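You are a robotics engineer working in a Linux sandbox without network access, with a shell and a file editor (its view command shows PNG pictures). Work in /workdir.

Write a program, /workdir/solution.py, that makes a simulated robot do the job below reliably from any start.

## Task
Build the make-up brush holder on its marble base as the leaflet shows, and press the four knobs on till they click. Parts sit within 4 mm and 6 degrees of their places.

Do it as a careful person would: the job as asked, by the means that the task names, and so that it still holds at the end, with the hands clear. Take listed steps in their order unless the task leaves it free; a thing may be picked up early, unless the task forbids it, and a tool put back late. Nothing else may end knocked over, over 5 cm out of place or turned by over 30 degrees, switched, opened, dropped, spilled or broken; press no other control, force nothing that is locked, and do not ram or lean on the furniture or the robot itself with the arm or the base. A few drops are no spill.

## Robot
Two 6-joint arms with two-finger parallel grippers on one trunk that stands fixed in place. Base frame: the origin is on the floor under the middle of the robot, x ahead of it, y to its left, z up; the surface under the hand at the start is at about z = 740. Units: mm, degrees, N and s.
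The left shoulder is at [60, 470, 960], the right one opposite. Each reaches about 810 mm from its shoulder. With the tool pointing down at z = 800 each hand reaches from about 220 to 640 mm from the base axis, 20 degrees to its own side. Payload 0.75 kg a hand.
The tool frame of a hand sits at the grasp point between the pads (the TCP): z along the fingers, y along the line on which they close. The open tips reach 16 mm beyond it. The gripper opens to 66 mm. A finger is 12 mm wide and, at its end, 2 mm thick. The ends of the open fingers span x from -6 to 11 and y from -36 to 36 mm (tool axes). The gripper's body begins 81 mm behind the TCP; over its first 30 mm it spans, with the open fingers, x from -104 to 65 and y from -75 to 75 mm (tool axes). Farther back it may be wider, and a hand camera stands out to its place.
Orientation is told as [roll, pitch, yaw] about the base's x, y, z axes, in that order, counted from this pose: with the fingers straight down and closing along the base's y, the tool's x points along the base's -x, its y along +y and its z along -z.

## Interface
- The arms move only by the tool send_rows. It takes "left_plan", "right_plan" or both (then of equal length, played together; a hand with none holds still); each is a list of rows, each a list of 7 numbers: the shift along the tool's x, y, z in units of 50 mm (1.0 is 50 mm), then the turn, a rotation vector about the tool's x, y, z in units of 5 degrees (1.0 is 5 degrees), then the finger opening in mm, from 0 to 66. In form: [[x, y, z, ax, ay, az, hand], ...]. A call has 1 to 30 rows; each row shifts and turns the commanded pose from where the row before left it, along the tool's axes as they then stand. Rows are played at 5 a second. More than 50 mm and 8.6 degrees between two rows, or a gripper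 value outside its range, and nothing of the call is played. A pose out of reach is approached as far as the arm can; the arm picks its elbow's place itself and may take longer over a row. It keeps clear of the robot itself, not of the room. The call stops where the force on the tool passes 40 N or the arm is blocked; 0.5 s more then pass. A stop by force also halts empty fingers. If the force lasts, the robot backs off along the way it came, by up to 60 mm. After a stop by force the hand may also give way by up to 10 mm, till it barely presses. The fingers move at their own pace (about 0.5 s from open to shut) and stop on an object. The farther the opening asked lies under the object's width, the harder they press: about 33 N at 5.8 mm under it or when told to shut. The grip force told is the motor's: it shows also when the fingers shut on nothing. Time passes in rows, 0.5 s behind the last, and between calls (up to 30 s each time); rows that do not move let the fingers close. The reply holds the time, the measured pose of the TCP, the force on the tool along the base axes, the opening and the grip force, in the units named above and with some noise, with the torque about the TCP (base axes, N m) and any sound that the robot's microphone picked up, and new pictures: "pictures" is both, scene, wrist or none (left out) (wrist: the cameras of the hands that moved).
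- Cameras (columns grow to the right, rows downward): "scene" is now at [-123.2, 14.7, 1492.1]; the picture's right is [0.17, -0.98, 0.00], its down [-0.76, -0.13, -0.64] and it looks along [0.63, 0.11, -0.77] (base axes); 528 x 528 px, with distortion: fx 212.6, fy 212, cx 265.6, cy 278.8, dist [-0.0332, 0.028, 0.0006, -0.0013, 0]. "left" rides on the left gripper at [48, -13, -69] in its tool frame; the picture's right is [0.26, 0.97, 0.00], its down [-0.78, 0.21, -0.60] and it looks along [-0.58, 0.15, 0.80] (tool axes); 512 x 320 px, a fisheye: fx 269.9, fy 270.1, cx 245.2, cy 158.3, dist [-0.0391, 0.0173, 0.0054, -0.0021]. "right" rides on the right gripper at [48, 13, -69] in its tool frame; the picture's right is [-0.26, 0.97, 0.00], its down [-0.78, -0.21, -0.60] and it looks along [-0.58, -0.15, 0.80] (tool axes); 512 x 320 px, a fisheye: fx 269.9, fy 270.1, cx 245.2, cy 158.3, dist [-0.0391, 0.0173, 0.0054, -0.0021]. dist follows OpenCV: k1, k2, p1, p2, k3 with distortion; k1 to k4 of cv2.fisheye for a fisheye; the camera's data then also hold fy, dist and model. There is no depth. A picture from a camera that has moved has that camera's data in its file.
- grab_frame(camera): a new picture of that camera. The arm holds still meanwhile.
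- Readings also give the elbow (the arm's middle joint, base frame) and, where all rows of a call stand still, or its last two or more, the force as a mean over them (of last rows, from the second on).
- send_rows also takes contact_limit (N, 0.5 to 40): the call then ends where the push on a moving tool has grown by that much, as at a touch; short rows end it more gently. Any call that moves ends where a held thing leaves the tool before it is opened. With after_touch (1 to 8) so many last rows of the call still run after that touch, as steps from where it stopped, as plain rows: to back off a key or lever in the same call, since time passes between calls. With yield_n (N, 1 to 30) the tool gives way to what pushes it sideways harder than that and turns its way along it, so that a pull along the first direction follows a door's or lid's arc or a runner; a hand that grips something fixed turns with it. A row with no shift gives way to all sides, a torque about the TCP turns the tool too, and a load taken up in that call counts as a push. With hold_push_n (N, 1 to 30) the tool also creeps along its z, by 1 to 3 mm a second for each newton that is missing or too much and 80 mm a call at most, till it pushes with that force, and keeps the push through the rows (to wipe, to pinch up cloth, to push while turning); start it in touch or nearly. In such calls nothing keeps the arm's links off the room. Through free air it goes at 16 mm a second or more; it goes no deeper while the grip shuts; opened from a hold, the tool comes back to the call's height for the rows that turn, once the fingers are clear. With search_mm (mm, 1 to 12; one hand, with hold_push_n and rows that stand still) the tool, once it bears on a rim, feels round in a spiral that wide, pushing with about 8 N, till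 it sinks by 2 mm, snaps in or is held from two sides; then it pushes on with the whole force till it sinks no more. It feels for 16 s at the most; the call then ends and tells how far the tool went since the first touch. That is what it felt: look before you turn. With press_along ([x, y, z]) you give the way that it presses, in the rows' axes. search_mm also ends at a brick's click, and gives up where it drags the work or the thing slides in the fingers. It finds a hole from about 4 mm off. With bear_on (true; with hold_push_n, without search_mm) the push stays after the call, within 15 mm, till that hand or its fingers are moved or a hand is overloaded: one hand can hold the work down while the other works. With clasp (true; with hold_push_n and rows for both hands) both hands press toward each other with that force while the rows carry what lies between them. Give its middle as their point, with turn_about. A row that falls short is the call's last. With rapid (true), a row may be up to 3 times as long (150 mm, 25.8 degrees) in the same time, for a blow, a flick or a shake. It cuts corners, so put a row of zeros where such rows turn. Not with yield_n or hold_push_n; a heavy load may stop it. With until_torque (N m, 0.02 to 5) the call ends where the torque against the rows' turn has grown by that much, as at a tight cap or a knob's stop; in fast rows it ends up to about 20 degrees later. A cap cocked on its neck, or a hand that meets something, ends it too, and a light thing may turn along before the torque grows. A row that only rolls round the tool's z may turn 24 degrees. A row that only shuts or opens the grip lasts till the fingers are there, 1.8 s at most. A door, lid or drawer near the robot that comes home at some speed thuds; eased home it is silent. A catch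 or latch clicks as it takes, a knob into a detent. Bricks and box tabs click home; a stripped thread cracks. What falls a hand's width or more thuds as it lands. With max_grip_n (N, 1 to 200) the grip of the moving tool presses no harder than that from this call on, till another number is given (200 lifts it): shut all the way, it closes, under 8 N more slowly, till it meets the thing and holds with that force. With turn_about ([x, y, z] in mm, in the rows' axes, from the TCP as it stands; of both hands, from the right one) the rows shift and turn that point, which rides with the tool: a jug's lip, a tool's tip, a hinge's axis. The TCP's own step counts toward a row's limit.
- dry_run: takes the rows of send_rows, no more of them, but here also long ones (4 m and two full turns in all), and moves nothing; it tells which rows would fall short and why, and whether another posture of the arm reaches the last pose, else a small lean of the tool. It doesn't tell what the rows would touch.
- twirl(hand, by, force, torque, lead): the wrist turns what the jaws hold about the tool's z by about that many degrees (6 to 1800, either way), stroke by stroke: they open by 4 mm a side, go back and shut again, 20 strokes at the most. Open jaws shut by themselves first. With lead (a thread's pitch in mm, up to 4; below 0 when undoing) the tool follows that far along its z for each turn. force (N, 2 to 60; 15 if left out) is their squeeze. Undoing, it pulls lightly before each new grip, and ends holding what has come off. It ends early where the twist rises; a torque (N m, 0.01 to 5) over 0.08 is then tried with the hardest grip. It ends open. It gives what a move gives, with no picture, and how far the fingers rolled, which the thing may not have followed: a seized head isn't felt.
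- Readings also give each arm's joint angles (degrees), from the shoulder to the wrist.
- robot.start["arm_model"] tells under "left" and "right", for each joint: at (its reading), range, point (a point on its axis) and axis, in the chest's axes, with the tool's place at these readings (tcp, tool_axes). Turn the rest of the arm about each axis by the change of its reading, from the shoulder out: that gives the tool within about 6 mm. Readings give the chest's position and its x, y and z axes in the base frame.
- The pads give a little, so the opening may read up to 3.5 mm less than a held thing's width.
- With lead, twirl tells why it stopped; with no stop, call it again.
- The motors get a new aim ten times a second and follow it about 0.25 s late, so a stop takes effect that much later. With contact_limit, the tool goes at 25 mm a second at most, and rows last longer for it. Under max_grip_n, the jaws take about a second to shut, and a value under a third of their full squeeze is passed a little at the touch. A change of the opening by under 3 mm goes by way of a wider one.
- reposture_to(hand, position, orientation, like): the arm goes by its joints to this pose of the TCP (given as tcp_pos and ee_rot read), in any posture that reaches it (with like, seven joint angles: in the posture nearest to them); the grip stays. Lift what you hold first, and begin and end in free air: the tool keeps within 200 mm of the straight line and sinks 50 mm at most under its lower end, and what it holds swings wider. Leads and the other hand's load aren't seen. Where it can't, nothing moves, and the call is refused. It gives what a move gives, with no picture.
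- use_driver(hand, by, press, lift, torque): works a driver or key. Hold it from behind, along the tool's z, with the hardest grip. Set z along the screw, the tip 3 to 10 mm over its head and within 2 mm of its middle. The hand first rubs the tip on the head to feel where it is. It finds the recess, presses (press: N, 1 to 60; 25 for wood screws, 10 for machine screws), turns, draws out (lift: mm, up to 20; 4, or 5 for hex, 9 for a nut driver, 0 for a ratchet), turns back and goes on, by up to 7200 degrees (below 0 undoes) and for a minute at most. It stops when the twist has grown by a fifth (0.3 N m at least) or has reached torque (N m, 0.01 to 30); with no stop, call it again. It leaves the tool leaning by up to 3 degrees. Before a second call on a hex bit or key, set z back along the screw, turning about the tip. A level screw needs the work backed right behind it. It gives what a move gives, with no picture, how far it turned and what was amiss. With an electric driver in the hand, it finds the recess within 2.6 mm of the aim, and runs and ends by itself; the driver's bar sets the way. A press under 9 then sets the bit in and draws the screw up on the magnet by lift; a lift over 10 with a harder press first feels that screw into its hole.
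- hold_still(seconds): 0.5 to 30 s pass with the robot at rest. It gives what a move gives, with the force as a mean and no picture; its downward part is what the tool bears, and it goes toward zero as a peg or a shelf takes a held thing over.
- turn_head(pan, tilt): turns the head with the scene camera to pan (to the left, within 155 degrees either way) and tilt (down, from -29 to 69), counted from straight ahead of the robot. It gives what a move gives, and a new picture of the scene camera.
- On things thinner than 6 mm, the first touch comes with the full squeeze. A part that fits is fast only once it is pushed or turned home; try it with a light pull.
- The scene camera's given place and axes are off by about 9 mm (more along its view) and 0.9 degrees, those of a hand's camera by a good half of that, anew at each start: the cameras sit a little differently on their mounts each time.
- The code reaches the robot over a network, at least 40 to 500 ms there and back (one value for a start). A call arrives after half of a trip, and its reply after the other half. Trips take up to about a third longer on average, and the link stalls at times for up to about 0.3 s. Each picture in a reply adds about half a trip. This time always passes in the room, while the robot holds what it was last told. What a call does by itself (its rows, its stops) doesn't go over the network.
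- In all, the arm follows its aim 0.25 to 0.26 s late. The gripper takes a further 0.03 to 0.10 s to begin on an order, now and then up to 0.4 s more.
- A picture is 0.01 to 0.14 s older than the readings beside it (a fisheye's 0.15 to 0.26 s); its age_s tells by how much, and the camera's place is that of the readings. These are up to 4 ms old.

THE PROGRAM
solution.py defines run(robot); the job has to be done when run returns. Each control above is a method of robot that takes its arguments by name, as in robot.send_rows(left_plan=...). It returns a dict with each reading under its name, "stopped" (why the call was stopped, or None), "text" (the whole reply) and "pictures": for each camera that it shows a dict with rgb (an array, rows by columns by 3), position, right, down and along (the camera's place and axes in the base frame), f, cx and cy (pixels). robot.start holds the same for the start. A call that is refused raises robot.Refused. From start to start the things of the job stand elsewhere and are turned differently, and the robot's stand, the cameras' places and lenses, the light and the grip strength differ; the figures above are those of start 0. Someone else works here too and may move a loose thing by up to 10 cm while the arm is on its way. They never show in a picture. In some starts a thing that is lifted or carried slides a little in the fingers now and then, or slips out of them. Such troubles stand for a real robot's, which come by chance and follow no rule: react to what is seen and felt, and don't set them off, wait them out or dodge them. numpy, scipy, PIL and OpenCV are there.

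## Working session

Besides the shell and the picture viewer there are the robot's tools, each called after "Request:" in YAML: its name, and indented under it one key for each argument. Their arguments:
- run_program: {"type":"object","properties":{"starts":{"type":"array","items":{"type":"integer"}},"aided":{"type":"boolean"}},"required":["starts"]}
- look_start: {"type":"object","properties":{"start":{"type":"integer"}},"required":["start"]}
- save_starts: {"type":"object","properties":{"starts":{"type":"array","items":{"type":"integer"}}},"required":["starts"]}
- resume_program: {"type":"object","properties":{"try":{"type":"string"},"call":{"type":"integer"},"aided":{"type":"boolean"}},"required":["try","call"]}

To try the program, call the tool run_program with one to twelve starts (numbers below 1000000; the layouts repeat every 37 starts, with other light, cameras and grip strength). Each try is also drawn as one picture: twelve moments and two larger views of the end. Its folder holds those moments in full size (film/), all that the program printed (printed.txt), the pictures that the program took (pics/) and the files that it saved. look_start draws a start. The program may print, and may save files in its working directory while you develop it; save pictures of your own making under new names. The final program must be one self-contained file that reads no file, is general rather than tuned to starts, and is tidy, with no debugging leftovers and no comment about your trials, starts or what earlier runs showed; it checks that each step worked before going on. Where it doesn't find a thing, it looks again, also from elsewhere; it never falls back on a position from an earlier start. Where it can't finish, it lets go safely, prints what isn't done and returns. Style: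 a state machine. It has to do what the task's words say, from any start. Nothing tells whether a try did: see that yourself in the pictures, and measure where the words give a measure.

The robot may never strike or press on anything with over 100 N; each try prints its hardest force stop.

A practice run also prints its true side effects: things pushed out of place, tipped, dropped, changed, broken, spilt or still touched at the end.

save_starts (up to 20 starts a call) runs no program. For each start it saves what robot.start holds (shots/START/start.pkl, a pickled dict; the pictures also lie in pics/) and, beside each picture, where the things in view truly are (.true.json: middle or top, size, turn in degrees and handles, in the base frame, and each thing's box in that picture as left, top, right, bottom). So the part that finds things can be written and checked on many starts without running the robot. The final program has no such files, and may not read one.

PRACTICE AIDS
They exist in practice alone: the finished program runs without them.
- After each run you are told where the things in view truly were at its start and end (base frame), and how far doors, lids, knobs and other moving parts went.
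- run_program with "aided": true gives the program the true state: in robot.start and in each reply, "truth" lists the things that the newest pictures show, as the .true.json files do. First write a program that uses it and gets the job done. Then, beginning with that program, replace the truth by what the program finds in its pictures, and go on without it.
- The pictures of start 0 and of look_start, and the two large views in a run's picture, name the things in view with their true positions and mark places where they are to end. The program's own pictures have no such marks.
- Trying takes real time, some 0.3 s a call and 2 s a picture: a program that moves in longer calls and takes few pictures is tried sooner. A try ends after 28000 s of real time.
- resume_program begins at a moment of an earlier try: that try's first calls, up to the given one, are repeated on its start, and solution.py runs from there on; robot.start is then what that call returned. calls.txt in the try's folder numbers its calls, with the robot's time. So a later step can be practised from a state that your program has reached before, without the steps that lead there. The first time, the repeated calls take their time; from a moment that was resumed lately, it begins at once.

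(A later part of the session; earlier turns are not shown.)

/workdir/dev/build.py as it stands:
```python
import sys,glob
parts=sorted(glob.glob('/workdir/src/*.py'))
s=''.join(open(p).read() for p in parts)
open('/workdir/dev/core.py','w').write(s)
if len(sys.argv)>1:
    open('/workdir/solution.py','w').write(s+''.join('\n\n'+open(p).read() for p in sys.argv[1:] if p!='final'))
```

```bash
cd /workdir && python dev/build.py final && wc solution.py && sed -n 1,430p solution.py
```

```text
  2713  16260 127814 solution.py
"""Builds the make-up brush holder: dividers, posts, panes, frame and knobs on the marble base."""
import contextlib
import functools
import heapq
import itertools

import cv2
import numpy as np
from scipy.spatial import ConvexHull
from scipy.spatial.transform import Rotation

# ---------------------------------------------------------------- geometry

TABLE_Z = 740.0
DOWN = np.diag([-1.0, 1.0, -1.0])
UP = np.array([0.0, 0.0, 1.0])
RAD = np.pi / 180


def turn(vec):
    """Rotation matrix of a rotation vector in degrees."""
    return cv2.Rodrigues(np.asarray(vec, float) * RAD)[0]


def turn_of(R):
    """Rotation vector, in degrees, of a rotation matrix."""
    return Rotation.from_matrix(R).as_rotvec(degrees=True)


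def frame(pos=(0, 0, 0), R=None, yaw=0.0):
    T = np.eye(4)
    T[:3, :3] = turn([0, 0, yaw]) if R is None else R
    T[:3, 3] = pos
    return T


def inverse(T):
    return frame(-T[:3, :3].T @ T[:3, 3], T[:3, :3].T)


def apply(T, points):
    return np.asarray(points, float) @ T[:3, :3].T + T[:3, 3]


def twist(v):
    return frame(v[:3], turn(v[3:6]))


def twist_of(T):
    return np.r_[T[:3, 3], turn_of(T[:3, :3])]


def shifted(T, d):
    return frame(T[:3, 3] + d, T[:3, :3])


def about(point, vec):
    """A turn about a point."""
    return frame(point, turn(vec)) @ frame(-np.asarray(point, float))


def raised(height):
    return frame((0, 0, height))


def gap(A, B):
    """Shift and turn, along the world's axes, that take pose A to pose B."""
    return np.r_[B[:3, 3] - A[:3, 3], turn_of(B[:3, :3] @ A[:3, :3].T)]


def nudged(T, v):
    return frame(T[:3, 3] + v[:3], turn(v[3:6]) @ T[:3, :3])


def adjoint(T):
    """Maps a small twist in the frame T (mm, degrees) to the outer frame."""
    R, A = T[:3, :3], np.zeros((6, 6))
    A[:3, :3] = A[3:, 3:] = R
    A[:3, 3:] = np.cross(T[:3, 3], R.T).T * RAD
    return A


def norm(v):
    return float(np.linalg.norm(v))


def unit(v):
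    v = np.asarray(v, float)
    return v / (np.linalg.norm(v, axis=-1, keepdims=True) + 1e-12)


def wrap(angle, period=360.0):
    return (angle + period / 2) % period - period / 2


def yaw_of(T):
    return np.degrees(np.arctan2(T[1, 0] - T[0, 1], T[0, 0] + T[1, 1]))


def lean_of(T):
    return np.degrees(np.arccos(np.clip(T[2, 2], -1, 1)))


def bearing(v):
    return np.degrees(np.arctan2(v[1], v[0]))


def hand_axes(heading, tilt=0.0):
    """Tool pointing down, its camera looking along heading, the fingers tilted that way."""
    return turn([0, 0, heading]) @ turn([0, -tilt, 0]) @ DOWN


def read_pose(reply, side):
    R = Rotation.from_euler("xyz", reply[side + "_ee_rot"], degrees=True).as_matrix()
    return frame(reply[side + "_tcp_pos"], R @ DOWN)


def project(pic, P):
    """Pixels of points given in the camera's frame."""
    k = pic["dist"]
    if pic["model"] == "fisheye":
        r = np.hypot(P[..., 0], P[..., 1]) + 1e-9
        t = np.minimum(np.arctan2(r, P[..., 2]), 1.6)
        s = t * t
        d = t * (1 + s * (k[0] + s * (k[1] + s * (k[2] + s * k[3])))) / r
        x, y = d * P[..., 0], d * P[..., 1]
    else:
        z = np.maximum(P[..., 2], 1e-3)
        a, b = P[..., 0] / z, P[..., 1] / z
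        s = np.minimum(a * a + b * b, 4.0)
        d = 1 + s * (k[0] + s * (k[1] + s * k[4]))
        x = a * d + 2 * k[2] * a * b + k[3] * (s + 2 * a * a)
        y = b * d + 2 * k[3] * a * b + k[2] * (s + 2 * b * b)
    return np.stack([pic["f"] * x + pic["cx"], pic["fy"] * y + pic["cy"]], -1)


def rays(pic, uv):
    """Unit rays, in the camera's frame, through pixels."""
    K = np.array([[pic["f"], 0, pic["cx"]], [0, pic["fy"], pic["cy"]], [0, 0, 1.0]])
    uv = np.asarray(uv, float).reshape(-1, 1, 2)
    undo = cv2.fisheye.undistortPoints if pic["model"] == "fisheye" else cv2.undistortPoints
    xy = undo(uv, K, np.asarray(pic["dist"], float)).reshape(-1, 2)
    return unit(np.c_[xy, np.ones(len(xy))])


def sample(image, uv, nearest=False, border=0):
    uv = uv.astype(np.float32)
    mode = cv2.INTER_NEAREST if nearest else cv2.INTER_LINEAR
    return cv2.remap(image, uv[..., 0], uv[..., 1], mode, borderValue=border)


# ---------------------------------------------------------------- shapes of the parts

# How the logarithm of (red, green, blue) changes on stepping off a material.
OFF_GOLD = (0.0, -0.7, 0.7)
OFF_PINK = (-0.5, 1.0, -0.5)
OFF_TEAL = (0.8, -0.8, 0.0)
OFF_PEARL = (0.3, -0.25, -0.35)
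OFF_WHITE = (0.5, -0.05, -0.5)
OFF_GREY = (0.9, 0.0, -0.9)
OFF_BLACK = (0.6, 0.3, 0.0)
DARKER = (-0.33, -0.33, -0.33)
ANY = (0.0, 0.0, 0.0)

GOLD, PINK, GREEN, GREY, PALE, WOOD = range(6)  # the colours that are told apart

BASE_HALF, BASE_HEIGHT = 60.0, 17.0
PITCH, SOCKET_HALF, SOCKET_DEPTH = 44.0, 8.2, 11.5
GROOVE_HALF, GROOVE_WIDTH, GROOVE_DEPTH = 38.9, 3.8, 4.0
POST_HALF, POST_BODY, POST_HEIGHT, PIN_RADIUS = 7.85, 95.0, 112.0, 2.9
PLATE_HALF = 1.5
PANE_SIZE, DIVIDER_SIZE = (79.0, 83.0), (77.0, 80.0)
FRAME_HALF, FRAME_INNER, FRAME_HEIGHT, HOLE_RADIUS = 54.0, 37.0, 6.0, 3.4
KNOB_RADIUS, KNOB_HEIGHT = 8.8, 17.7


class Shape:
    """Edge points and dots of colour of a thing, with the boxes that it fills."""

    def __init__(self, colour, faint=0.09):
        self.colour, self.faint = colour, faint  # faint is the contrast of an edge that only just shows
        self.rows = np.zeros((0, 20))  # point, tangent, two face normals, two contrasts, share, step
        self.dots = np.zeros((0, 5))  # point, colour, weight
        self.boxes = []
        self.profile = None

    def edge(self, a, b, n1, n2, crease=ANY, rim=None, step=3.0, margin=1.0, worth=None):
        """A straight edge between two faces; crease is the contrast from the first to the second."""
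        a, b = np.array(a, float), np.array(b, float)
        length = norm(b - a)
        count = max(1, int((length - 2 * margin) / step) + 1)
        along = np.linspace(margin, length - margin, count) if count > 1 else np.array([length / 2])
        worth = min(count, 1 + length / 30) if worth is None else worth
        rest = np.r_[unit(b - a), n1, n2, self.colour if rim is None else rim, crease, worth / count, step]
        points = a + np.outer(along, unit(b - a))
        self.rows = np.r_[self.rows, np.c_[points, np.tile(rest, (count, 1))]]

    def loop(self, corners, z, facing=1, trim=1.0, **options):
        """The edges round a level face; corners run anticlockwise round the solid."""
        for a, b in zip(corners, np.roll(corners, -1, 0)):
            out = unit([b[1] - a[1], a[0] - b[0], 0])
            self.edge((*a, z), (*b, z), (0, 0, facing), out, margin=trim, **options)

    def ring(self, centre, radius, z, facing=1, hole=False, count=12, worth=3.0, **options):
        angles = np.arange(count) * 2 * np.pi / count * (-1 if hole else 1)
        corners = np.c_[np.cos(angles), np.sin(angles)] * radius / np.cos(np.pi / count) + centre
        self.loop(corners, z, facing, worth=worth / count, step=9.0, trim=0.0, **options)

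    def box(self, low, high):
        self.boxes.append((low, high))

    def paint(self, points, tint, weight=1.0):
        """Points that show a colour; with a weight below 0, points that do not."""
        self.dots = np.r_[self.dots, np.c_[points, np.tile((tint, weight / len(points)), (len(points), 1))]]

    def cloud(self):
        """A few points that span the part."""
        return self.rows[::1 + len(self.rows) // 90, :3]

    def span(self):
        boxes = np.array(self.boxes, float)
        return boxes[:, 0].min(0), boxes[:, 1].max(0)

    def centroid(self):
        boxes = np.array(self.boxes, float)
        return np.average(boxes.mean(1), 0, np.prod(boxes[:, 1] - boxes[:, 0], axis=1))

    def filling(self, rng, count):
        """Random points inside the part, most of them near its faces."""
        boxes = np.array(self.boxes, float)
        sizes = np.sqrt(np.prod(boxes[:, 1] - boxes[:, 0], axis=1))
        low, high = np.moveaxis(rng.choice(boxes, count, p=sizes / sizes.sum()), 1, 0)
        return low + 1 + (high - low - 2) * rng.beta(0.5, 0.5, (count, 3))

    def seen_from(self, eye):
        """Rows of point, tangent, outward direction, contrast, share, step and a mark for rims."""
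        r = self.rows
        view = eye - r[:, :3]
        first, second = (view * r[:, 6:9]).sum(1) > 0, (view * r[:, 9:12]).sum(1) > 0
        rim = (first ^ second)[:, None]
        out = np.where(rim, r[:, 6:9] + r[:, 9:12], r[:, 9:12] - r[:, 6:9])
        rows = np.c_[r[:, :6], out, np.where(rim, r[:, 12:15], r[:, 15:18]), r[:, 18:20], rim][first | second]
        return rows if self.profile is None else np.r_[rows, self.round_rim(eye)]

    def round_rim(self, eye):
        """The outline of the turned portion, whose profile holds radius, height and slope."""
        radius, z, slope = self.profile.T
        out_r, out_z = np.cos(slope * RAD), np.sin(slope * RAD)
        c = (out_r * radius + out_z * (z - eye[2])) / (out_r * norm(eye[:2]) + 1e-9)
        keep = np.tile(abs(c) < 1, 2)
        swing = np.arccos(np.clip(c, -1, 1))
        phi = np.arctan2(eye[1], eye[0]) + np.r_[swing, -swing]
        radial = np.c_[np.cos(phi), np.sin(phi)]
        points = np.c_[radial * np.tile(radius, 2)[:, None], np.tile(z, 2)]
        normal = np.c_[radial * np.tile(out_r, 2)[:, None], np.tile(out_z, 2)]
        rest = np.tile(np.r_[self.colour, 0.3, 1.5, 1.0], (len(phi), 1))
        return np.c_[points, unit(np.cross(normal, eye - points)), normal, rest][keep]


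def rectangle(half_x, half_y, centre=(0, 0)):
    return np.array([(-half_x, -half_y), (half_x, -half_y), (half_x, half_y), (-half_x, half_y)]) + centre


def square(half, z, stops):
    """Points on the four sides of a level square."""
    side = np.array([(half, y, z) for y in stops])
    return np.concatenate([side @ turn([0, 0, 90 * k]).T for k in range(4)])


CORNERS = rectangle(PITCH, PITCH)


def corners_of(low, high):
    return np.array([(x, y, z) for x in (low[0], high[0]) for y in (low[1], high[1]) for z in (low[2], high[2])])


def base_shape():
    """Origin in the middle of the top face."""
    s = Shape(OFF_GREY)
    s.loop(rectangle(BASE_HALF, BASE_HALF), 0, trim=6.0, step=4.0, crease=DARKER)
    for corner in CORNERS:
        s.loop(rectangle(SOCKET_HALF, SOCKET_HALF, corner)[::-1], 0, crease=DARKER, rim=DARKER, step=2.5)
    w, n = GROOVE_WIDTH / 2, GROOVE_HALF
    arm = np.array([(w, -w, 0), (n, -w, 0), (n, w, 0)])
    cross = np.concatenate([arm @ turn([0, 0, 90 * k]).T for k in range(4)])[::-1, :2]
    s.loop(cross, 0, crease=DARKER, rim=DARKER, trim=1.5)
    s.box((-BASE_HALF + 1, -BASE_HALF + 1, -BASE_HEIGHT), (BASE_HALF - 1, BASE_HALF - 1, 0))
    s.paint(np.r_[square(55, 0, (-28, 0, 28, 55)), square(22, 0, (22,))], PALE, 1.0)
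    s.paint(square(67, 0, (-50, -25, 0, 25, 50)), PALE, -0.8)
    s.paint(square(PITCH, 0, (PITCH,)), PALE, -0.2)
    return s


def plate_shape(size, colour, tint, slot=None, faint=0.09):
    """Origin in the middle of the lower edge, x along it; slot gives the heights of the cut."""
    s = Shape(colour, faint)
    w, h, t = size[0] / 2, size[1], PLATE_HALF
    spans = [(-w, w)] if slot is None else [(-w, -4.0), (4.0, w)]
    for y in (-1, 1):
        for x in (-1, 1):
            s.edge((x * w, y * t, 0), (x * w, y * t, h), (0, y, 0), (x, 0, 0), margin=2.5)
            if slot:
                s.edge((x * 1.9, y * t, slot[0]), (x * 1.9, y * t, slot[1]), (0, y, 0), (-x, 0, 0), margin=5.0)
        for a, b in spans:
            s.edge((a, y * t, h), (b, y * t, h), (0, y, 0), (0, 0, 1), margin=2.5)
            s.edge((a, y * t, 0), (b, y * t, 0), (0, y, 0), (0, 0, -1), margin=2.5)
    for x in (-1, 1):
        s.edge((x * w, -t, h), (x * w, t, h), (x, 0, 0), (0, 0, 1), worth=0.5)
    if slot is None:
        s.box((-w, -t, 0), (w, t, h))
    else:
        s.box((-w, -t, 0), (-1.9, t, h))
        s.box((1.9, -t, 0), (w, t, h))
        s.box((-3, -t, slot[1] % h), (3, t, slot[0] or h))
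    s.paint([(x, 0, z) for x in (7 - w, 10, w - 7) for z in (h - 30, h - 6)], tint)
    return s


def post_shape():
    """Origin in the middle of the foot."""
    s = Shape(OFF_GOLD)
    a, g, top = POST_HALF, 2.0, POST_BODY
    for k in range(4):
        R = turn([0, 0, 90 * k])
        x, y = R[:, 0], R[:, 1]
        s.edge(a * (x + y), a * (x + y) + top * UP, x, y, margin=3.0)
        for side in (-1, 1):
            lip = a * x + side * g * y
            s.edge(lip, lip + top * UP, x, -side * y, crease=DARKER, rim=DARKER, margin=4.0, step=4.0, worth=2)
            for z, facing in ((0, -UP), (top, UP)):
                s.edge(lip + z * UP, a * (x + side * y) + z * UP, x, facing, step=1.5, margin=1.4, worth=0.7)
    s.profile = np.array([(PIN_RADIUS, top + z, 0) for z in (2, 4, 6, 8, 10, 12)])
    s.ring((0, 0), 1.6, POST_HEIGHT - 0.3, count=6)
    s.box((-a, -a, 0), (a, a, top))
    s.box((-2, -2, top), (2, 2, POST_HEIGHT))
    s.paint([(0, 0, z) for z in (22, 45, 68, 91)], GOLD)
    return s


def frame_shape():
    """Origin in the middle of the underside."""
    s = Shape(OFF_GOLD)
    a, b, h = FRAME_HALF, FRAME_INNER, FRAME_HEIGHT
    for z, facing in ((h, 1), (0, -1)):
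        s.loop(rectangle(a, a), z, facing, trim=6.0, step=4.0)
        s.loop(rectangle(b, b)[::-1], z, facing, trim=4.0, step=4.0)
    for corner in CORNERS:
        s.ring(corner, HOLE_RADIUS, h, hole=True, crease=DARKER, rim=DARKER)
    for low, high in (((-a, -a), (a, -b)), ((-a, b), (a, a)), ((-a, -b), (-b, b)), ((b, -b), (a, b))):
        s.box((*low, 0), (*high, h))
    s.paint(square(46, h, (-30, 0, 30)), GOLD, 2.0)
    s.paint(np.r_[square(25, h, (0,)), square(64, h, (-30, 30))], GOLD, -1.0)
    return s


def knob_shape():
    """Origin in the middle of the foot: a cylinder with a cap on it."""
    s = Shape(OFF_PEARL)
    r, neck = KNOB_RADIUS, KNOB_HEIGHT - KNOB_RADIUS
    dome = [(r * np.cos(a * RAD), neck + r * np.sin(a * RAD), a) for a in range(3, 90, 4)]
    s.profile = np.array([(r, z, 0) for z in np.linspace(2.5, neck - 1, 3)] + dome)
    for angle in range(0, 360, 20):
        out, along = turn([0, 0, angle])[:, :2].T
        for radius, z, first, second, crease, worth in ((r - 1, 0, unit(out - UP), -UP, DARKER, 0.3),
                                                        (r, 1, out, unit(out - UP), ANY, 0.15),
                                                        (r, 10.8, unit(out + 0.3 * UP), out, DARKER, 0.25)):
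            middle = radius * out + z * UP
            s.edge(middle - along, middle + along, first, second, crease, worth=worth)
    s.ring((0, 0), 3.0, 0, facing=-1, hole=True, count=8, worth=5.0, crease=DARKER, rim=DARKER)
    s.box((-6, -6, 0), (6, 6, 10))
    s.box((-3, -3, 0), (3, 3, 16))
    s.paint(np.r_[square(3.5, 11, (0,)), [(0, 0, 15)]], PALE, 1.0)
    s.paint(np.r_[square(19, 9, (0,)), square(14, 9, (14,))], PALE, -1.5)
    return s


def block_shape(*boxes):
    """An obstacle that is never fitted."""
    s = Shape(ANY)
    s.boxes = list(boxes)
    return s


def leaflet_shape():
    """A sheet that leans back on an easel; origin in the middle of its foot."""
    s = block_shape(*(((15 * k - 4, -214, 0), (170, 214, 34 * k + 34)) for k in range(8)))
    lean = turn([0, 25, 0]).T
    for weight, y, z in ((1.0, 202, 9), (-1.0, 220, -12)):
        rim = [(0, v, z) for v in np.linspace(-195, 195, 14)] + [(0, v, h) for v in (-y, y) for h in range(20, 150, 30)]
        s.paint(np.array(rim) @ lean, PALE, weight)
    return s


DECK = block_shape(((-300, -620, 800), (188, 620, 835)))  # the plate that the arms stand on
RACK = block_shape(((-75, -27, 0), (75, 223, 10)), ((-31, -17, 0), (-17, 217, 29)), ((17, -17, 0), (31, 217, 29)))
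BOARD = block_shape(((-172, -125, 0), (28, 125, 9)), ((-15, -112, 0), (15, 112, 22)),
                    ((-162, 20, 0), (-38, 30, 21)), ((-162, 80, 0), (-38, 90, 21)))


# One finger: x and z as in the tool's frame, y outward from its tip's inner face.
FINGER_EDGES = (((6.4, 0, 16), (-0.86, 0, 16), (0, -0.5, 1)),
                ((-1.7, 0.25, 13.6), (-23.25, 6.25, -45), (-1, -1, 0.3)),
                ((9.3, 3.1, 14), (17.7, 21.4, -28.2), (1, 1, 0.5)))
FINGER_HULLS = ([(7, 0, 16), (-1, 0, 16), (9, 2.2, 16), (-1, 2.2, 16), (19, 5, -38), (20, 25, -38),
                 (-20, 5, -38), (-20, 25, -38)],
                [(x, y, z) for y in (5, 29) for x, z in ((19, -38), (26, -45), (28, -53), (24, -60), (20, -62),
                                                         (-26, -62), (-20, -38))],
                [(x, y, z) for x in (-26, 20) for y in (6, 32) for z in (-60, -85)])
BODY_HULLS = ([(x, y, z) for x in (-22, 22) for y in (-75, 75) for z in (-81, -110)],
              [(x, y, z) for x in (-30, 30) for y in (-32, 32) for z in (-81, -230)],
              [(x, y, z) for x in (-106, -30) for y in (-26, 26) for z in (-81, -140)],
              [(x, y, z) for x in (22, 68) for y in (-28, 28) for z in (-58, -100)])


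def finger_hulls(width):
    return [(np.array(h) + (0, width / 2, 0)) * (1, side, 1) for h in FINGER_HULLS for side in (-1, 1)]


def fingers_shape(width):
    s = Shape(OFF_BLACK)
    for side in (-1, 1):
        for a, b, out in FINGER_EDGES:
            a, b = ((np.array(p) + (0, width / 2, 0)) * (1, side, 1) for p in (a, b))
            towards = unit(np.array([48, 0, -69]) - (a + b) / 2)
            across = unit(np.cross(b - a, towards))
            across *= np.sign(across @ (np.array(out) * (1, side, 1)))
            s.edge(a, b, 0.2 * across + towards, 0.2 * across - towards, step=2.0, margin=1.8, worth=norm(b - a) / 7)
    return s
```

```bash
cd /workdir && sed -n 431,900p solution.py
```

```text
# ---------------------------------------------------------------- what is known of the poses

class Belief:
    """A Kalman filter over the arms' errors and the poses of the cameras and the parts."""

    def __init__(self):
        self.cov = np.zeros((0, 0))
        self.members = []

    def join(self, member, size):
        start = len(self.cov)
        self.cov = np.pad(self.cov, (0, size))
        self.members.append(member)
        return slice(start, start + size)

    def forget(self, slot, sigmas):
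        self.cov[slot, :] = self.cov[:, slot] = 0
        self.cov[slot, slot] = np.diag(np.square(np.asarray(sigmas, float)))

    def root(self):
        values, vectors = np.linalg.eigh((self.cov + self.cov.T) / 2)
        keep = values > 1e-9
        return vectors[:, keep] * np.sqrt(values[keep])

    def correct(self, change):
        for member in self.members:
            member.correct(change[member.slot])

    def save(self):
        return [member.local.copy() for member in self.members], self.cov.copy()

    def restore(self, saved):
        for member, local in zip(self.members, saved[0]):
            member.local = local.copy()
        self.cov = saved[1].copy()


class Body:
    """A frame whose pose in its parent's frame is uncertain."""

    def __init__(self, belief, name, shape=None):
        self.belief, self.name, self.shape = belief, name, shape
        self.slot = belief.join(self, 6)
        self.parent, self.local, self.placed = None, np.eye(4), False

    def put(self, parent, local, sigmas):
        self.parent, self.local, self.placed = parent, local, True
        self.belief.forget(self.slot, sigmas)

    def found(self):
        return self.placed and (not isinstance(self.parent, Body) or self.parent.found())

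    def loosen(self, sigmas, about=None):
        """Adds doubt along the axes of this frame, or of the world pose given."""
        A = np.eye(6) if about is None else adjoint(inverse(self.pose()) @ about)
        self.belief.cov[self.slot, self.slot] += A @ np.diag(np.square(sigmas)) @ A.T

    def fade(self, keep, sigmas):
        """Lets a small random offset drift on."""
        self.local = twist(keep * twist_of(self.local))
        self.belief.cov[self.slot, :] *= keep
        self.belief.cov[:, self.slot] *= keep
        self.loosen(np.sqrt(1 - keep ** 2) * np.asarray(sigmas))

    def join(self, parent, shift=np.eye(4)):
        """Goes over to a parent, staying where it is or moving by a shift; its doubt stays as it lies."""
        T, A = self.pose() @ shift, np.eye(len(self.belief.cov))
        A[self.slot] = adjoint(inverse(T)) @ (self.slope() - (0 if parent is None else parent.slope()))
        self.belief.cov = A @ self.belief.cov @ A.T
        self.parent, self.local = parent, T if parent is None else inverse(parent.pose()) @ T

    def correct(self, change):
        self.local = self.local @ twist(change)

    def pose(self):
        return self.local if self.parent is None else self.parent.pose() @ self.local

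    def place(self):
        return self.pose()[:3, 3]

    def slope(self):
        """How the pose's twist about the world's origin depends on the filter's state."""
        A = np.zeros((6, len(self.belief.cov))) if self.parent is None else self.parent.slope()
        A[:, self.slot] += adjoint(self.pose())
        return A


class Chain:
    """An arm's kinematics; its state holds the joints' offsets and how they give under weight."""

    UPPER, FOREARM, HAND = np.array([59.6, 0.0, 300.0]), 300.0, 199.7
    LOWEST = np.array([-120, -60, 35, -130, 14, -168])
    HIGHEST = np.array([120, 68.5, 165, 130, 120, 168])
    ERRORS = [0, 0, 0, 0, 0, 0, 0.02, -0.1, -0.2, -0.2]
    ERROR_SIGMAS = [1.1, 0.9, 0.9, 2.6, 1.8, 2.6, 0.05, 0.12, 0.3, 0.5]

    def __init__(self, belief, shoulder):
        self.belief, self.slot, self.shoulder = belief, belief.join(self, 10), shoulder
        self.local = np.array(self.ERRORS)
        belief.forget(self.slot, self.ERROR_SIGMAS)
        self.q, self.cache = np.zeros(6), (None, None)

    def walk(self, q):
        """The tool's pose, and the joints' points and axes, at angles q."""
        waist = turn([0, 0, q[0]])
        fore = waist @ turn([0, q[1] + q[2], 0])
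        rolled = fore @ turn([0, 0, q[3]])
        R = rolled @ turn([0, q[4], 0]) @ turn([0, 0, q[5]])
        elbow = self.shoulder + waist @ turn([0, q[1], 0]) @ self.UPPER
        wrist = elbow + self.FOREARM * fore[:, 2]
        points = np.array([self.shoulder, self.shoulder, elbow, wrist, wrist, wrist])
        axes = np.array([UP, waist[:, 1], waist[:, 1], fore[:, 2], rolled[:, 1], R[:, 2]])
        return frame(wrist + self.HAND * R[:, 2], R), points, axes

    def forward(self, q):
        return self.walk(q)[0]

    def solve(self, T):
        """The angles that give pose T with the elbow up; a stretched arm if it is too far."""
        x, y, h = T[:3, 3] - self.HAND * T[:3, 2] - self.shoulder
        a, b, r = norm(self.UPPER), self.FOREARM, np.hypot(x, y)
        crook = np.arctan2(self.UPPER[0], self.UPPER[2])
        bend = np.arccos(np.clip((r * r + h * h - a * a - b * b) / (2 * a * b), -1, 1))
        lift = np.arctan2(r, h) - np.arctan2(b * np.sin(bend), a + b * np.cos(bend))
        q = np.degrees([np.arctan2(y, x), lift - crook, bend + crook])
        M = (turn([0, 0, q[0]]) @ turn([0, q[1] + q[2], 0])).T @ T[:3, :3]
        wrist = [np.arctan2(M[1, 2], M[0, 2]), np.arccos(np.clip(M[2, 2], -1, 1)), np.arctan2(M[2, 1], -M[2, 0])]
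        return np.r_[q, np.degrees(wrist)]

    def jacobian(self, q, point):
        _, points, axes = self.walk(q)
        return np.r_[np.cross(axes, point - points).T * RAD, axes.T]

    def loads(self, q):
        """The rough torques of the arm's weight on the four joints that bear it."""
        T, points, axes = self.walk(q)
        arms = np.array([points[2], points[3], apply(T, (-8, 0, -110))]) - points[1:5, None]
        masses = np.array([(0.55, 0.6, 0.85), (0, 0.6, 0.85), (0, 0, 0.85), (0, 0, 0.85)])
        moment = (arms * masses[..., None]).sum(1)
        return (moment[:, 0] * axes[1:5, 1] - moment[:, 1] * axes[1:5, 0]) * 0.00981

    def error(self, q):
        """True angles less read angles."""
        return self.local[:6] + np.r_[0, self.local[6:] * self.loads(q), 0]

    def loosen(self, shift=(0, 0, 0)):
        """Gives up some of what has been learnt of the joints' offsets, and changes them to shift the tool."""
        sigmas = np.array(self.ERROR_SIGMAS)
        self.belief.cov[self.slot, self.slot] += np.diag(np.square(0.45 * sigmas))
        rates = self.jacobian(self.q, self.pose()[:3, 3])[:3] * sigmas[:6]
        self.local = self.local + np.r_[sigmas[:6] * (np.linalg.pinv(rates) @ shift), np.zeros(4)]

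    def correct(self, change):
        self.local = self.local + change

    def pose(self):
        key = self.q.tobytes() + self.local.tobytes()
        if self.cache[0] != key:
            self.cache = key, self.forward(self.q + self.error(self.q))
        return self.cache[1]

    def slope(self):
        J = self.jacobian(self.q + self.error(self.q), np.zeros(3))
        A = np.zeros((6, len(self.belief.cov)))
        A[:, self.slot] = np.c_[J, J[:, 1:5] * self.loads(self.q)]
        return A


def blocked(eye, points, bodies):
    """Tells which points lie behind a part."""
    result = np.zeros(len(points), bool)
    for body in bodies if len(points) else ():
        into = inverse(body.pose())
        origin = apply(into, eye)
        ray = apply(into, points) - origin + 1e-9
        boxes = np.reshape(body.shape.boxes, (-1, 2, 3))
        a, b = (boxes[:, None, 0] + 0.2 - origin) / ray, (boxes[:, None, 1] - 0.2 - origin) / ray
        enter, leave = np.minimum(a, b).max(-1), np.maximum(a, b).min(-1)
        result |= ((enter < leave) & (enter < 1) & (leave > 0)).any(0)
    return result


class View:
    """One picture, and the fit of the parts' edges to it."""

    PIXEL_SIGMA, FAR = 0.4, 5000.0

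    def __init__(self, pic, camera, bodies, hulls):
        self.pic, self.camera, self.bodies, self.belief = pic, camera, bodies, camera.belief
        self.image = cv2.GaussianBlur(pic["rgb"].astype(np.float32), (0, 0), 0.6)
        self.rng = np.random.default_rng(0)
        depth = np.where(cv2.blur(pic["rgb"].max(-1), (3, 3)) < 7, 0, self.depth_of(hulls))
        self.depth = cv2.erode(depth, np.ones((7, 7), np.uint8), borderValue=0)
        self.hidden = (self.depth < self.FAR).astype(np.uint8)
        self.support = self.exposed = self.matched = 0.0

    def pixels(self, points):
        return project(self.pic, apply(inverse(self.camera.pose()), points))

    def cells(self, points):
        """The columns and rows at which points show, and whether they are in the picture."""
        u, v = np.moveaxis(np.round(self.pixels(points)).astype(int), -1, 0)
        inside = (u >= 0) & (u < self.image.shape[1]) & (v >= 0) & (v < self.image.shape[0])
        return u * inside, v * inside, inside

    def depth_of(self, hulls):
        """For each pixel, how far away the nearest of the convex pieces is."""
        rows, columns = self.image.shape[:2]
        lines = rays(self.pic, np.dstack(np.meshgrid(np.arange(0.5, columns, 2), np.arange(0.5, rows, 2))))
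        depth, into = np.full(len(lines), self.FAR, np.float32), inverse(self.camera.pose())
        for hull in hulls:
            points = apply(into, hull)
            middle = points.mean(0)
            radius = np.linalg.norm(points - middle, axis=1).max()
            near = np.flatnonzero(np.linalg.norm(np.cross(lines, middle), axis=1) < radius)
            planes = np.unique(ConvexHull(points).equations.round(5), axis=0)
            slant = planes[:, :3] @ lines[near].T + 1e-12
            hit = -planes[:, 3:] / slant
            enter, leave = np.where(slant < 0, hit, 0).max(0), np.where(slant > 0, hit, self.FAR).min(0)
            depth[near] = np.minimum(depth[near], np.where(enter < leave, enter, self.FAR))
        return cv2.resize(depth.reshape(rows // 2, -1), (columns, rows), interpolation=cv2.INTER_NEAREST)

    def edges(self, bodies):
        """The visible edge points of the bodies (pixel, normal, contrast, depth), their shares and slopes."""
        C = self.camera.pose()
        rows = []
        for k, body in enumerate(bodies):
            T = body.pose()
            r = body.shape.seen_from(apply(inverse(T), C[:3, 3]))
            R = T[:3, :3].T
            rows.append(np.c_[apply(T, r[:, :3]), r[:, 3:6] @ R, r[:, 6:9] @ R, r[:, 9:], np.full(len(r), k)])
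        r = np.concatenate(rows)
        u, v, inside = self.cells(r[:, :3])
        front = np.linalg.norm(r[:, :3] - C[:3, 3], axis=1) - 3
        keep = inside & (self.depth[v, u] > front) & (unit(r[:, :3] - C[:3, 3]) @ C[:3, 2] > 0.3)
        keep[keep] = ~blocked(C[:3, 3], r[keep, :3], {*self.bodies, *bodies})
        r, uv, front = r[keep], self.pixels(r[keep, :3]), front[keep]
        rate = np.stack([self.pixels(r[:, :3] + 0.05 * e) - uv for e in np.eye(3)], -1) / 0.05
        along = np.einsum("nij,nj->ni", rate, r[:, 3:6])
        normal = unit(np.c_[-along[:, 1], along[:, 0]])
        pull = np.einsum("ni,nij->nj", normal, rate)
        sign = np.where((pull * r[:, 6:9]).sum(1) < 0, -1.0, 1.0)[:, None]
        normal, pull = normal * sign, pull * sign
        spacing = np.linalg.norm(along, axis=1) * r[:, 13]
        share = r[:, 12] * np.clip(spacing / 1.5, 0.1, 1) * self.clearness(uv, normal, spacing, r[:, 14] > 0)
        lever = np.c_[pull, np.cross(r[:, :3], pull) * RAD]
        slope, owner, own = np.zeros((len(r), len(self.belief.cov))), r[:, 15].astype(int), self.camera.slope()
        for k, body in enumerate(bodies):
            slope[owner == k] = lever[owner == k] @ (body.slope() - own)
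        keep = share > 0
        return np.c_[uv, normal, r[:, 9:12], front][keep], share[keep], slope[keep]

    @staticmethod
    def clearness(uv, normal, spacing, rim):
        """Less trust for edge points with a parallel edge right beside them."""
        uv, normal = uv.astype(np.float32), normal.astype(np.float32)
        tangent = np.c_[-normal[:, 1], normal[:, 0]]
        across = abs(normal @ uv.T - (normal * uv).sum(1)[:, None])
        along = abs(tangent @ uv.T - (tangent * uv).sum(1)[:, None])
        near = (across < 2.8) & (along < 0.6 * spacing[None]) & (abs(normal @ normal.T) > 0.9)
        np.fill_diagonal(near, False)
        return np.where(near.any(1), np.where(rim, 0.35, 0.1), 1.0)

    def peaks(self, marks, reach, faint):
        """Offsets and merits of the strongest steps in colour along each normal; a faint one has half the merit."""
        uv, normal, contrast, depth = np.split(marks, [2, 4, 7], axis=1)
        steps = np.arange(-reach - 1.5, reach + 1.51, 0.5)
        line = uv[:, None] + normal[:, None] * steps[None, :, None]
        side = np.c_[-normal[:, 1], normal[:, 0]][:, None]
        profile = sum(sample(self.image, line + side * k) for k in (-1.5, 0, 1.5)) / 3
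        change = profile[:, 3:] - profile[:, :-3]
        change = (change[:, 1:] + change[:, :-1]) / 2
        size = np.linalg.norm(change, axis=-1)
        relative = change / (profile[:, 2:-2] + 18)
        plain = np.sqrt(np.square(relative).mean(-1))
        fitting = (relative * contrast[:, None]).sum(-1)
        strength = np.where(fitting > -0.25 * plain, 0.7 * plain + np.maximum(fitting, 0), 0.25 * plain)
        strength[sample(self.depth, line[:, 2:-2], True) < depth] = 0
        a, b, c = size[:, :-2], size[:, 1:-1], size[:, 2:]
        merit = np.square(strength[:, 1:-1])
        merit = merit / (merit + faint ** 2) * ((b >= a) & (b > c))
        offset = steps[3:-3] + 0.25 * (a - c) / np.minimum(a - 2 * b + c, -1e-6)
        best = np.argsort(-merit, axis=1)[:, :int(3 + reach / 3)]
        return np.take_along_axis(offset, best, 1), np.take_along_axis(merit, best, 1)

    def settle(self, z, B, base, share, offset, merit, widths):
        """Lets the edges slide into the nearest peaks; gives state, information and matches."""
        for width in widths:
            miss = offset - (B @ z - base)[:, None]
            near = merit * np.exp(-0.5 * np.square(miss / width))
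            total = near.sum(1)
            weight = share * total / (total + 0.25) / max(self.PIXEL_SIGMA, 0.6 * width) ** 2
            pull = (near * miss).sum(1) / (total + 1e-9)
            information = np.eye(len(z)) + B.T @ (B * weight[:, None])
            z = z + np.linalg.solve(information, B.T @ (weight * pull) - z)
        return z, information, near.max(1)

    def search(self, B, share, offset, merit, reach):
        """The state, among many drawn from the prior, whose edges best meet the peaks."""
        scale = np.sqrt(np.square(B).sum(1).mean())
        widths = [w for w in (4.0, 2.6, 1.7, 1.1) if w < 0.5 * scale] + [0.9, 0.9]
        grid = np.arange(-reach, reach + 0.1, 0.5)
        table = (merit[..., None] * np.exp(-0.5 * np.square((offset[..., None] - grid) / widths[0]))).max(1)
        table = ((table - table.mean(1, keepdims=True)) * share[:, None]).astype(np.float32)
        table[:, [0, -1]] = 0
        draws = self.rng.normal(0, 1.3, (int(np.clip(400 * scale, 300, 5000)), B.shape[1]))
        draws[:, 8:] *= 0.4
        draws[0] = 0
        cells = np.clip(((draws @ B.T).astype(np.float32) + reach) * 2 + 0.5, 0, len(grid) - 1).astype(np.int32)
        scores = table[np.arange(len(B)), cells].sum(1) - 0.05 * np.square(draws[:, :8]).sum(1)
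        results = []
        for k in [0, *np.argsort(-scores)[:int(np.clip(4 * scale, 6, 24))]]:
            z, _, match = self.settle(draws[k], B, 0.0, share, offset, merit, np.repeat(widths, 2))
            results.append((share @ match - 0.12 * z @ z, z))
        return max(results, key=lambda result: result[0])[1]

    def fit(self, bodies, need=0.4, least=3.0):
        """Updates the belief from the bodies' edges; False, and no change, if they are not there."""
        saved, root = self.belief.save(), self.belief.root()
        marks, share, slope = self.edges(bodies)
        self.support, self.exposed = 0.0, share.sum()
        if share.sum() < least:
            return False
        B, faint = slope @ root, max(body.shape.faint for body in bodies)
        reach = int(np.clip(3.5 * np.sqrt(np.square(B).sum(1)).max(), 4, 45))
        _, values, modes = np.linalg.svd(B, full_matrices=False)
        modes = modes[:max(1, int((values > 0.05 * np.sqrt(len(B))).sum()))].T
        few = slice(None, None, 1 + len(B) // 700)
        z = modes @ self.search((B @ modes)[few], share[few] * few.step, *self.peaks(marks[few], reach, faint), reach)
        self.belief.correct(root @ z)
        for widths in ((1.6, 1.6, 1.2, 1.0), (1.0, 0.8, 0.7, 0.7, 0.7)):
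            marks, share, slope = self.edges(bodies)
            if share.sum() < least:
                self.belief.restore(saved)
                return False
            B = slope @ root
            new, information, match = self.settle(z, B, B @ z, share, *self.peaks(marks, 4, faint), widths)
            self.belief.correct(root @ (new - z))
            z = new
        self.support, self.exposed = share @ match / share.sum(), share.sum()
        if self.support < need or norm(z) > 7.5:
            self.belief.restore(saved)
            return False
        self.belief.cov = root @ np.linalg.solve(information, root.T)
        return True


def guess(body, doubt, about=None, shift=np.eye(4)):
    """A function that moves the body by the shift and makes its pose less certain."""
    def make():
        body.join(body.parent, shift)
        body.loosen(doubt, about)

    return make


def confirm(views, body, guesses, need=0.3, enough=0.52, bias=0.07, least=3, also=()):
    """Fits a body, and any others, under one guess after another until it matches well enough, and keeps the best.

    The first guess is favoured by the bias. Gives the number of the guess kept, counted from 1,
    False if the body is not there, and None if it is hidden. Further guesses are made only if the least
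    length of its edges should show. Each view notes how much of it has matched.
    """
    belief = body.belief
    start, most, chosen = belief.save(), -np.inf, False
    for number, make in enumerate(guesses, 1):
        belief.restore(start)
        make()
        fitted = [view for view in views if view.fit([body, *also], need if number == 1 else max(need, 0.4))]
        total = sum(view.exposed for view in views)
        matches = [view.support * view.exposed * (view in fitted) for view in views]
        quality = (sum(matches) - 0.3 * sum(view.exposed for view in fitted)) / (total + 4)
        if number == 1:
            best, exposed = (belief.save(), matches), max(view.exposed for view in views)
        if fitted and quality > most + (bias if chosen == 1 else 0.01):
            best, most, chosen = (belief.save(), matches), quality, number
        if exposed < least or sum(matches) > enough * total:
            break
    belief.restore(best[0])
    for view, matched in zip(views, best[1]):
        view.matched = matched
    return chosen or (False if exposed > max(5, least) else None)


# ---------------------------------------------------------------- finding things by their colours

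TABLE_CELLS = np.concatenate(np.meshgrid(np.arange(150, 800, 8.0), np.arange(-600, 600, 8.0), [TABLE_Z]), -1)


def ramp(x, zero, one):
    return np.clip((x - zero) / (one - zero), 0, 1)


def wood_among(samples):
    """The table's colour: the commonest among the warmer samples, since the floor and the boards are greyer."""
    warmth = samples[:, 0] - samples[:, 2]
    middle = np.percentile(warmth, 80)
    for _ in range(3):
        alike = abs(warmth - middle) < 0.1
        middle = np.median(warmth[alike])
    return np.median(samples[alike], 0)


class Colours:
    """A picture's pixels sorted by colour, reckoned from the table's wood as that camera shows it."""

    def __init__(self, view, woods):
        self.view = view
        logs = np.log(cv2.GaussianBlur(view.image, (0, 0), 0.7) + 6)
        if view.camera not in woods:
            uv = view.pixels(TABLE_CELLS[20:-20, 20:-12])
            woods[view.camera] = wood_among(sample(logs, uv)[sample(view.hidden, uv, True, 1) == 0])
        red, light, blue = np.moveaxis(logs - woods[view.camera], -1, 0)
        red, blue = red - light, blue - light
        grey = ramp(abs(red + 0.18), 0.17, 0.09) * ramp(blue, 0.08, 0.17)
        maps = [ramp(blue, -0.12, -0.26), ramp(red, 0.0, 0.1) * ramp(blue, 0.08, 0.17), ramp(red, -0.26, -0.4), grey,
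                grey * ramp(light, -0.1, 0.2), ramp(np.hypot(red, blue), 0.12, 0.08) * ramp(light, -0.6, -0.4)]
        self.maps = np.dstack(maps) * (view.hidden == 0)[..., None]
        self.glare = (light > 0.15) & (red < -0.04)
        self.smooth = np.dstack([cv2.GaussianBlur(m, (0, 0), 1.3) for m in maps])

    def read(self, points, tints):
        """How much each point shows its colour, and whether it is in the picture."""
        u, v, inside = self.view.cells(points)
        return self.smooth[v, u, tints], inside & (self.view.hidden[v, u] == 0)

    def score(self, dots, places):
        """From 0 to 1, how well the dots match at each place (x, y, yaw)."""
        xy = places[:, :1] + 1j * places[:, 1:2] + np.exp(1j * RAD * places[:, 2:]) * (dots[:, 0] + 1j * dots[:, 1])
        points = np.stack([xy.real, xy.imag, np.broadcast_to(dots[:, 2], xy.shape)], -1)
        values, seen = self.read(points, dots[:, 3].astype(int))
        weights = dots[:, 4]
        match = np.where(seen, values, np.where(weights > 0, 0.45, 0.25)) @ weights
        return match / weights[weights > 0].sum()

    def shows(self, body):
        """Whether the picture has the body's colour where it should be; None if that place is hidden."""
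        dots = body.shape.dots[body.shape.dots[:, 4] > 0]
        points = apply(body.pose(), dots[:, :3])
        values, seen = self.read(points, np.where(dots[:, 3] == PALE, GREY, dots[:, 3]).astype(int))
        seen &= ~blocked(self.view.camera.place(), points, [b for b in self.view.bodies if b is not body])
        return bool(values[seen].mean() > 0.3) if seen.sum() > 1 else None

    def shows_most(self, bodies):
        """Whether most of the bodies show, and of two sorts: a row of like things would match in several places."""
        shown = [body.shape for body in bodies if self.shows(body)]
        return len(shown) >= 0.6 * len(bodies) and len(set(shown)) >= min(2, len({body.shape for body in bodies}))

    def seeds(self, dots, count):
        """Random places that put one of the dots on a pixel of its colour."""
        rng, C, places = self.view.rng, self.view.camera.pose(), [np.zeros((0, 3))]
        marks = dots[dots[:, 4] > 0]
        for tint in np.unique(marks[:, 3]):
            pixels = np.argwhere(self.maps[..., int(tint)] > 0.5)[:, ::-1]
            if len(pixels):
                dot = rng.choice(marks[marks[:, 3] == tint], count)
                ray = rays(self.view.pic, rng.choice(pixels, count)) @ C[:3, :3].T
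                hit = C[:3, 3] + ray * ((dot[:, 2] - C[2, 3]) / np.minimum(ray[:, 2], -0.01))[:, None]
                yaw = rng.uniform(-180, 180, count)
                xy = hit[:, 0] + 1j * hit[:, 1] - np.exp(1j * RAD * yaw) * (dot[:, 0] + 1j * dot[:, 1])
                places.append(np.c_[xy.real, xy.imag, yaw])
        return np.concatenate(places)

    def spot(self, dots, allowed, least):
        """The distinct places (x, y, yaw) at which the dots match, best first."""
        places = self.seeds(dots, 16000)
        places = places[(abs(places[:, :2] - (520, 0)) < (380, 640)).all(1)]
        places = (places if allowed is None else places[allowed(places)])[:12000]
        places = distinct(places[np.argsort(-self.score(dots, places))][:1500], 12.0, 60)
        if not len(places):
```

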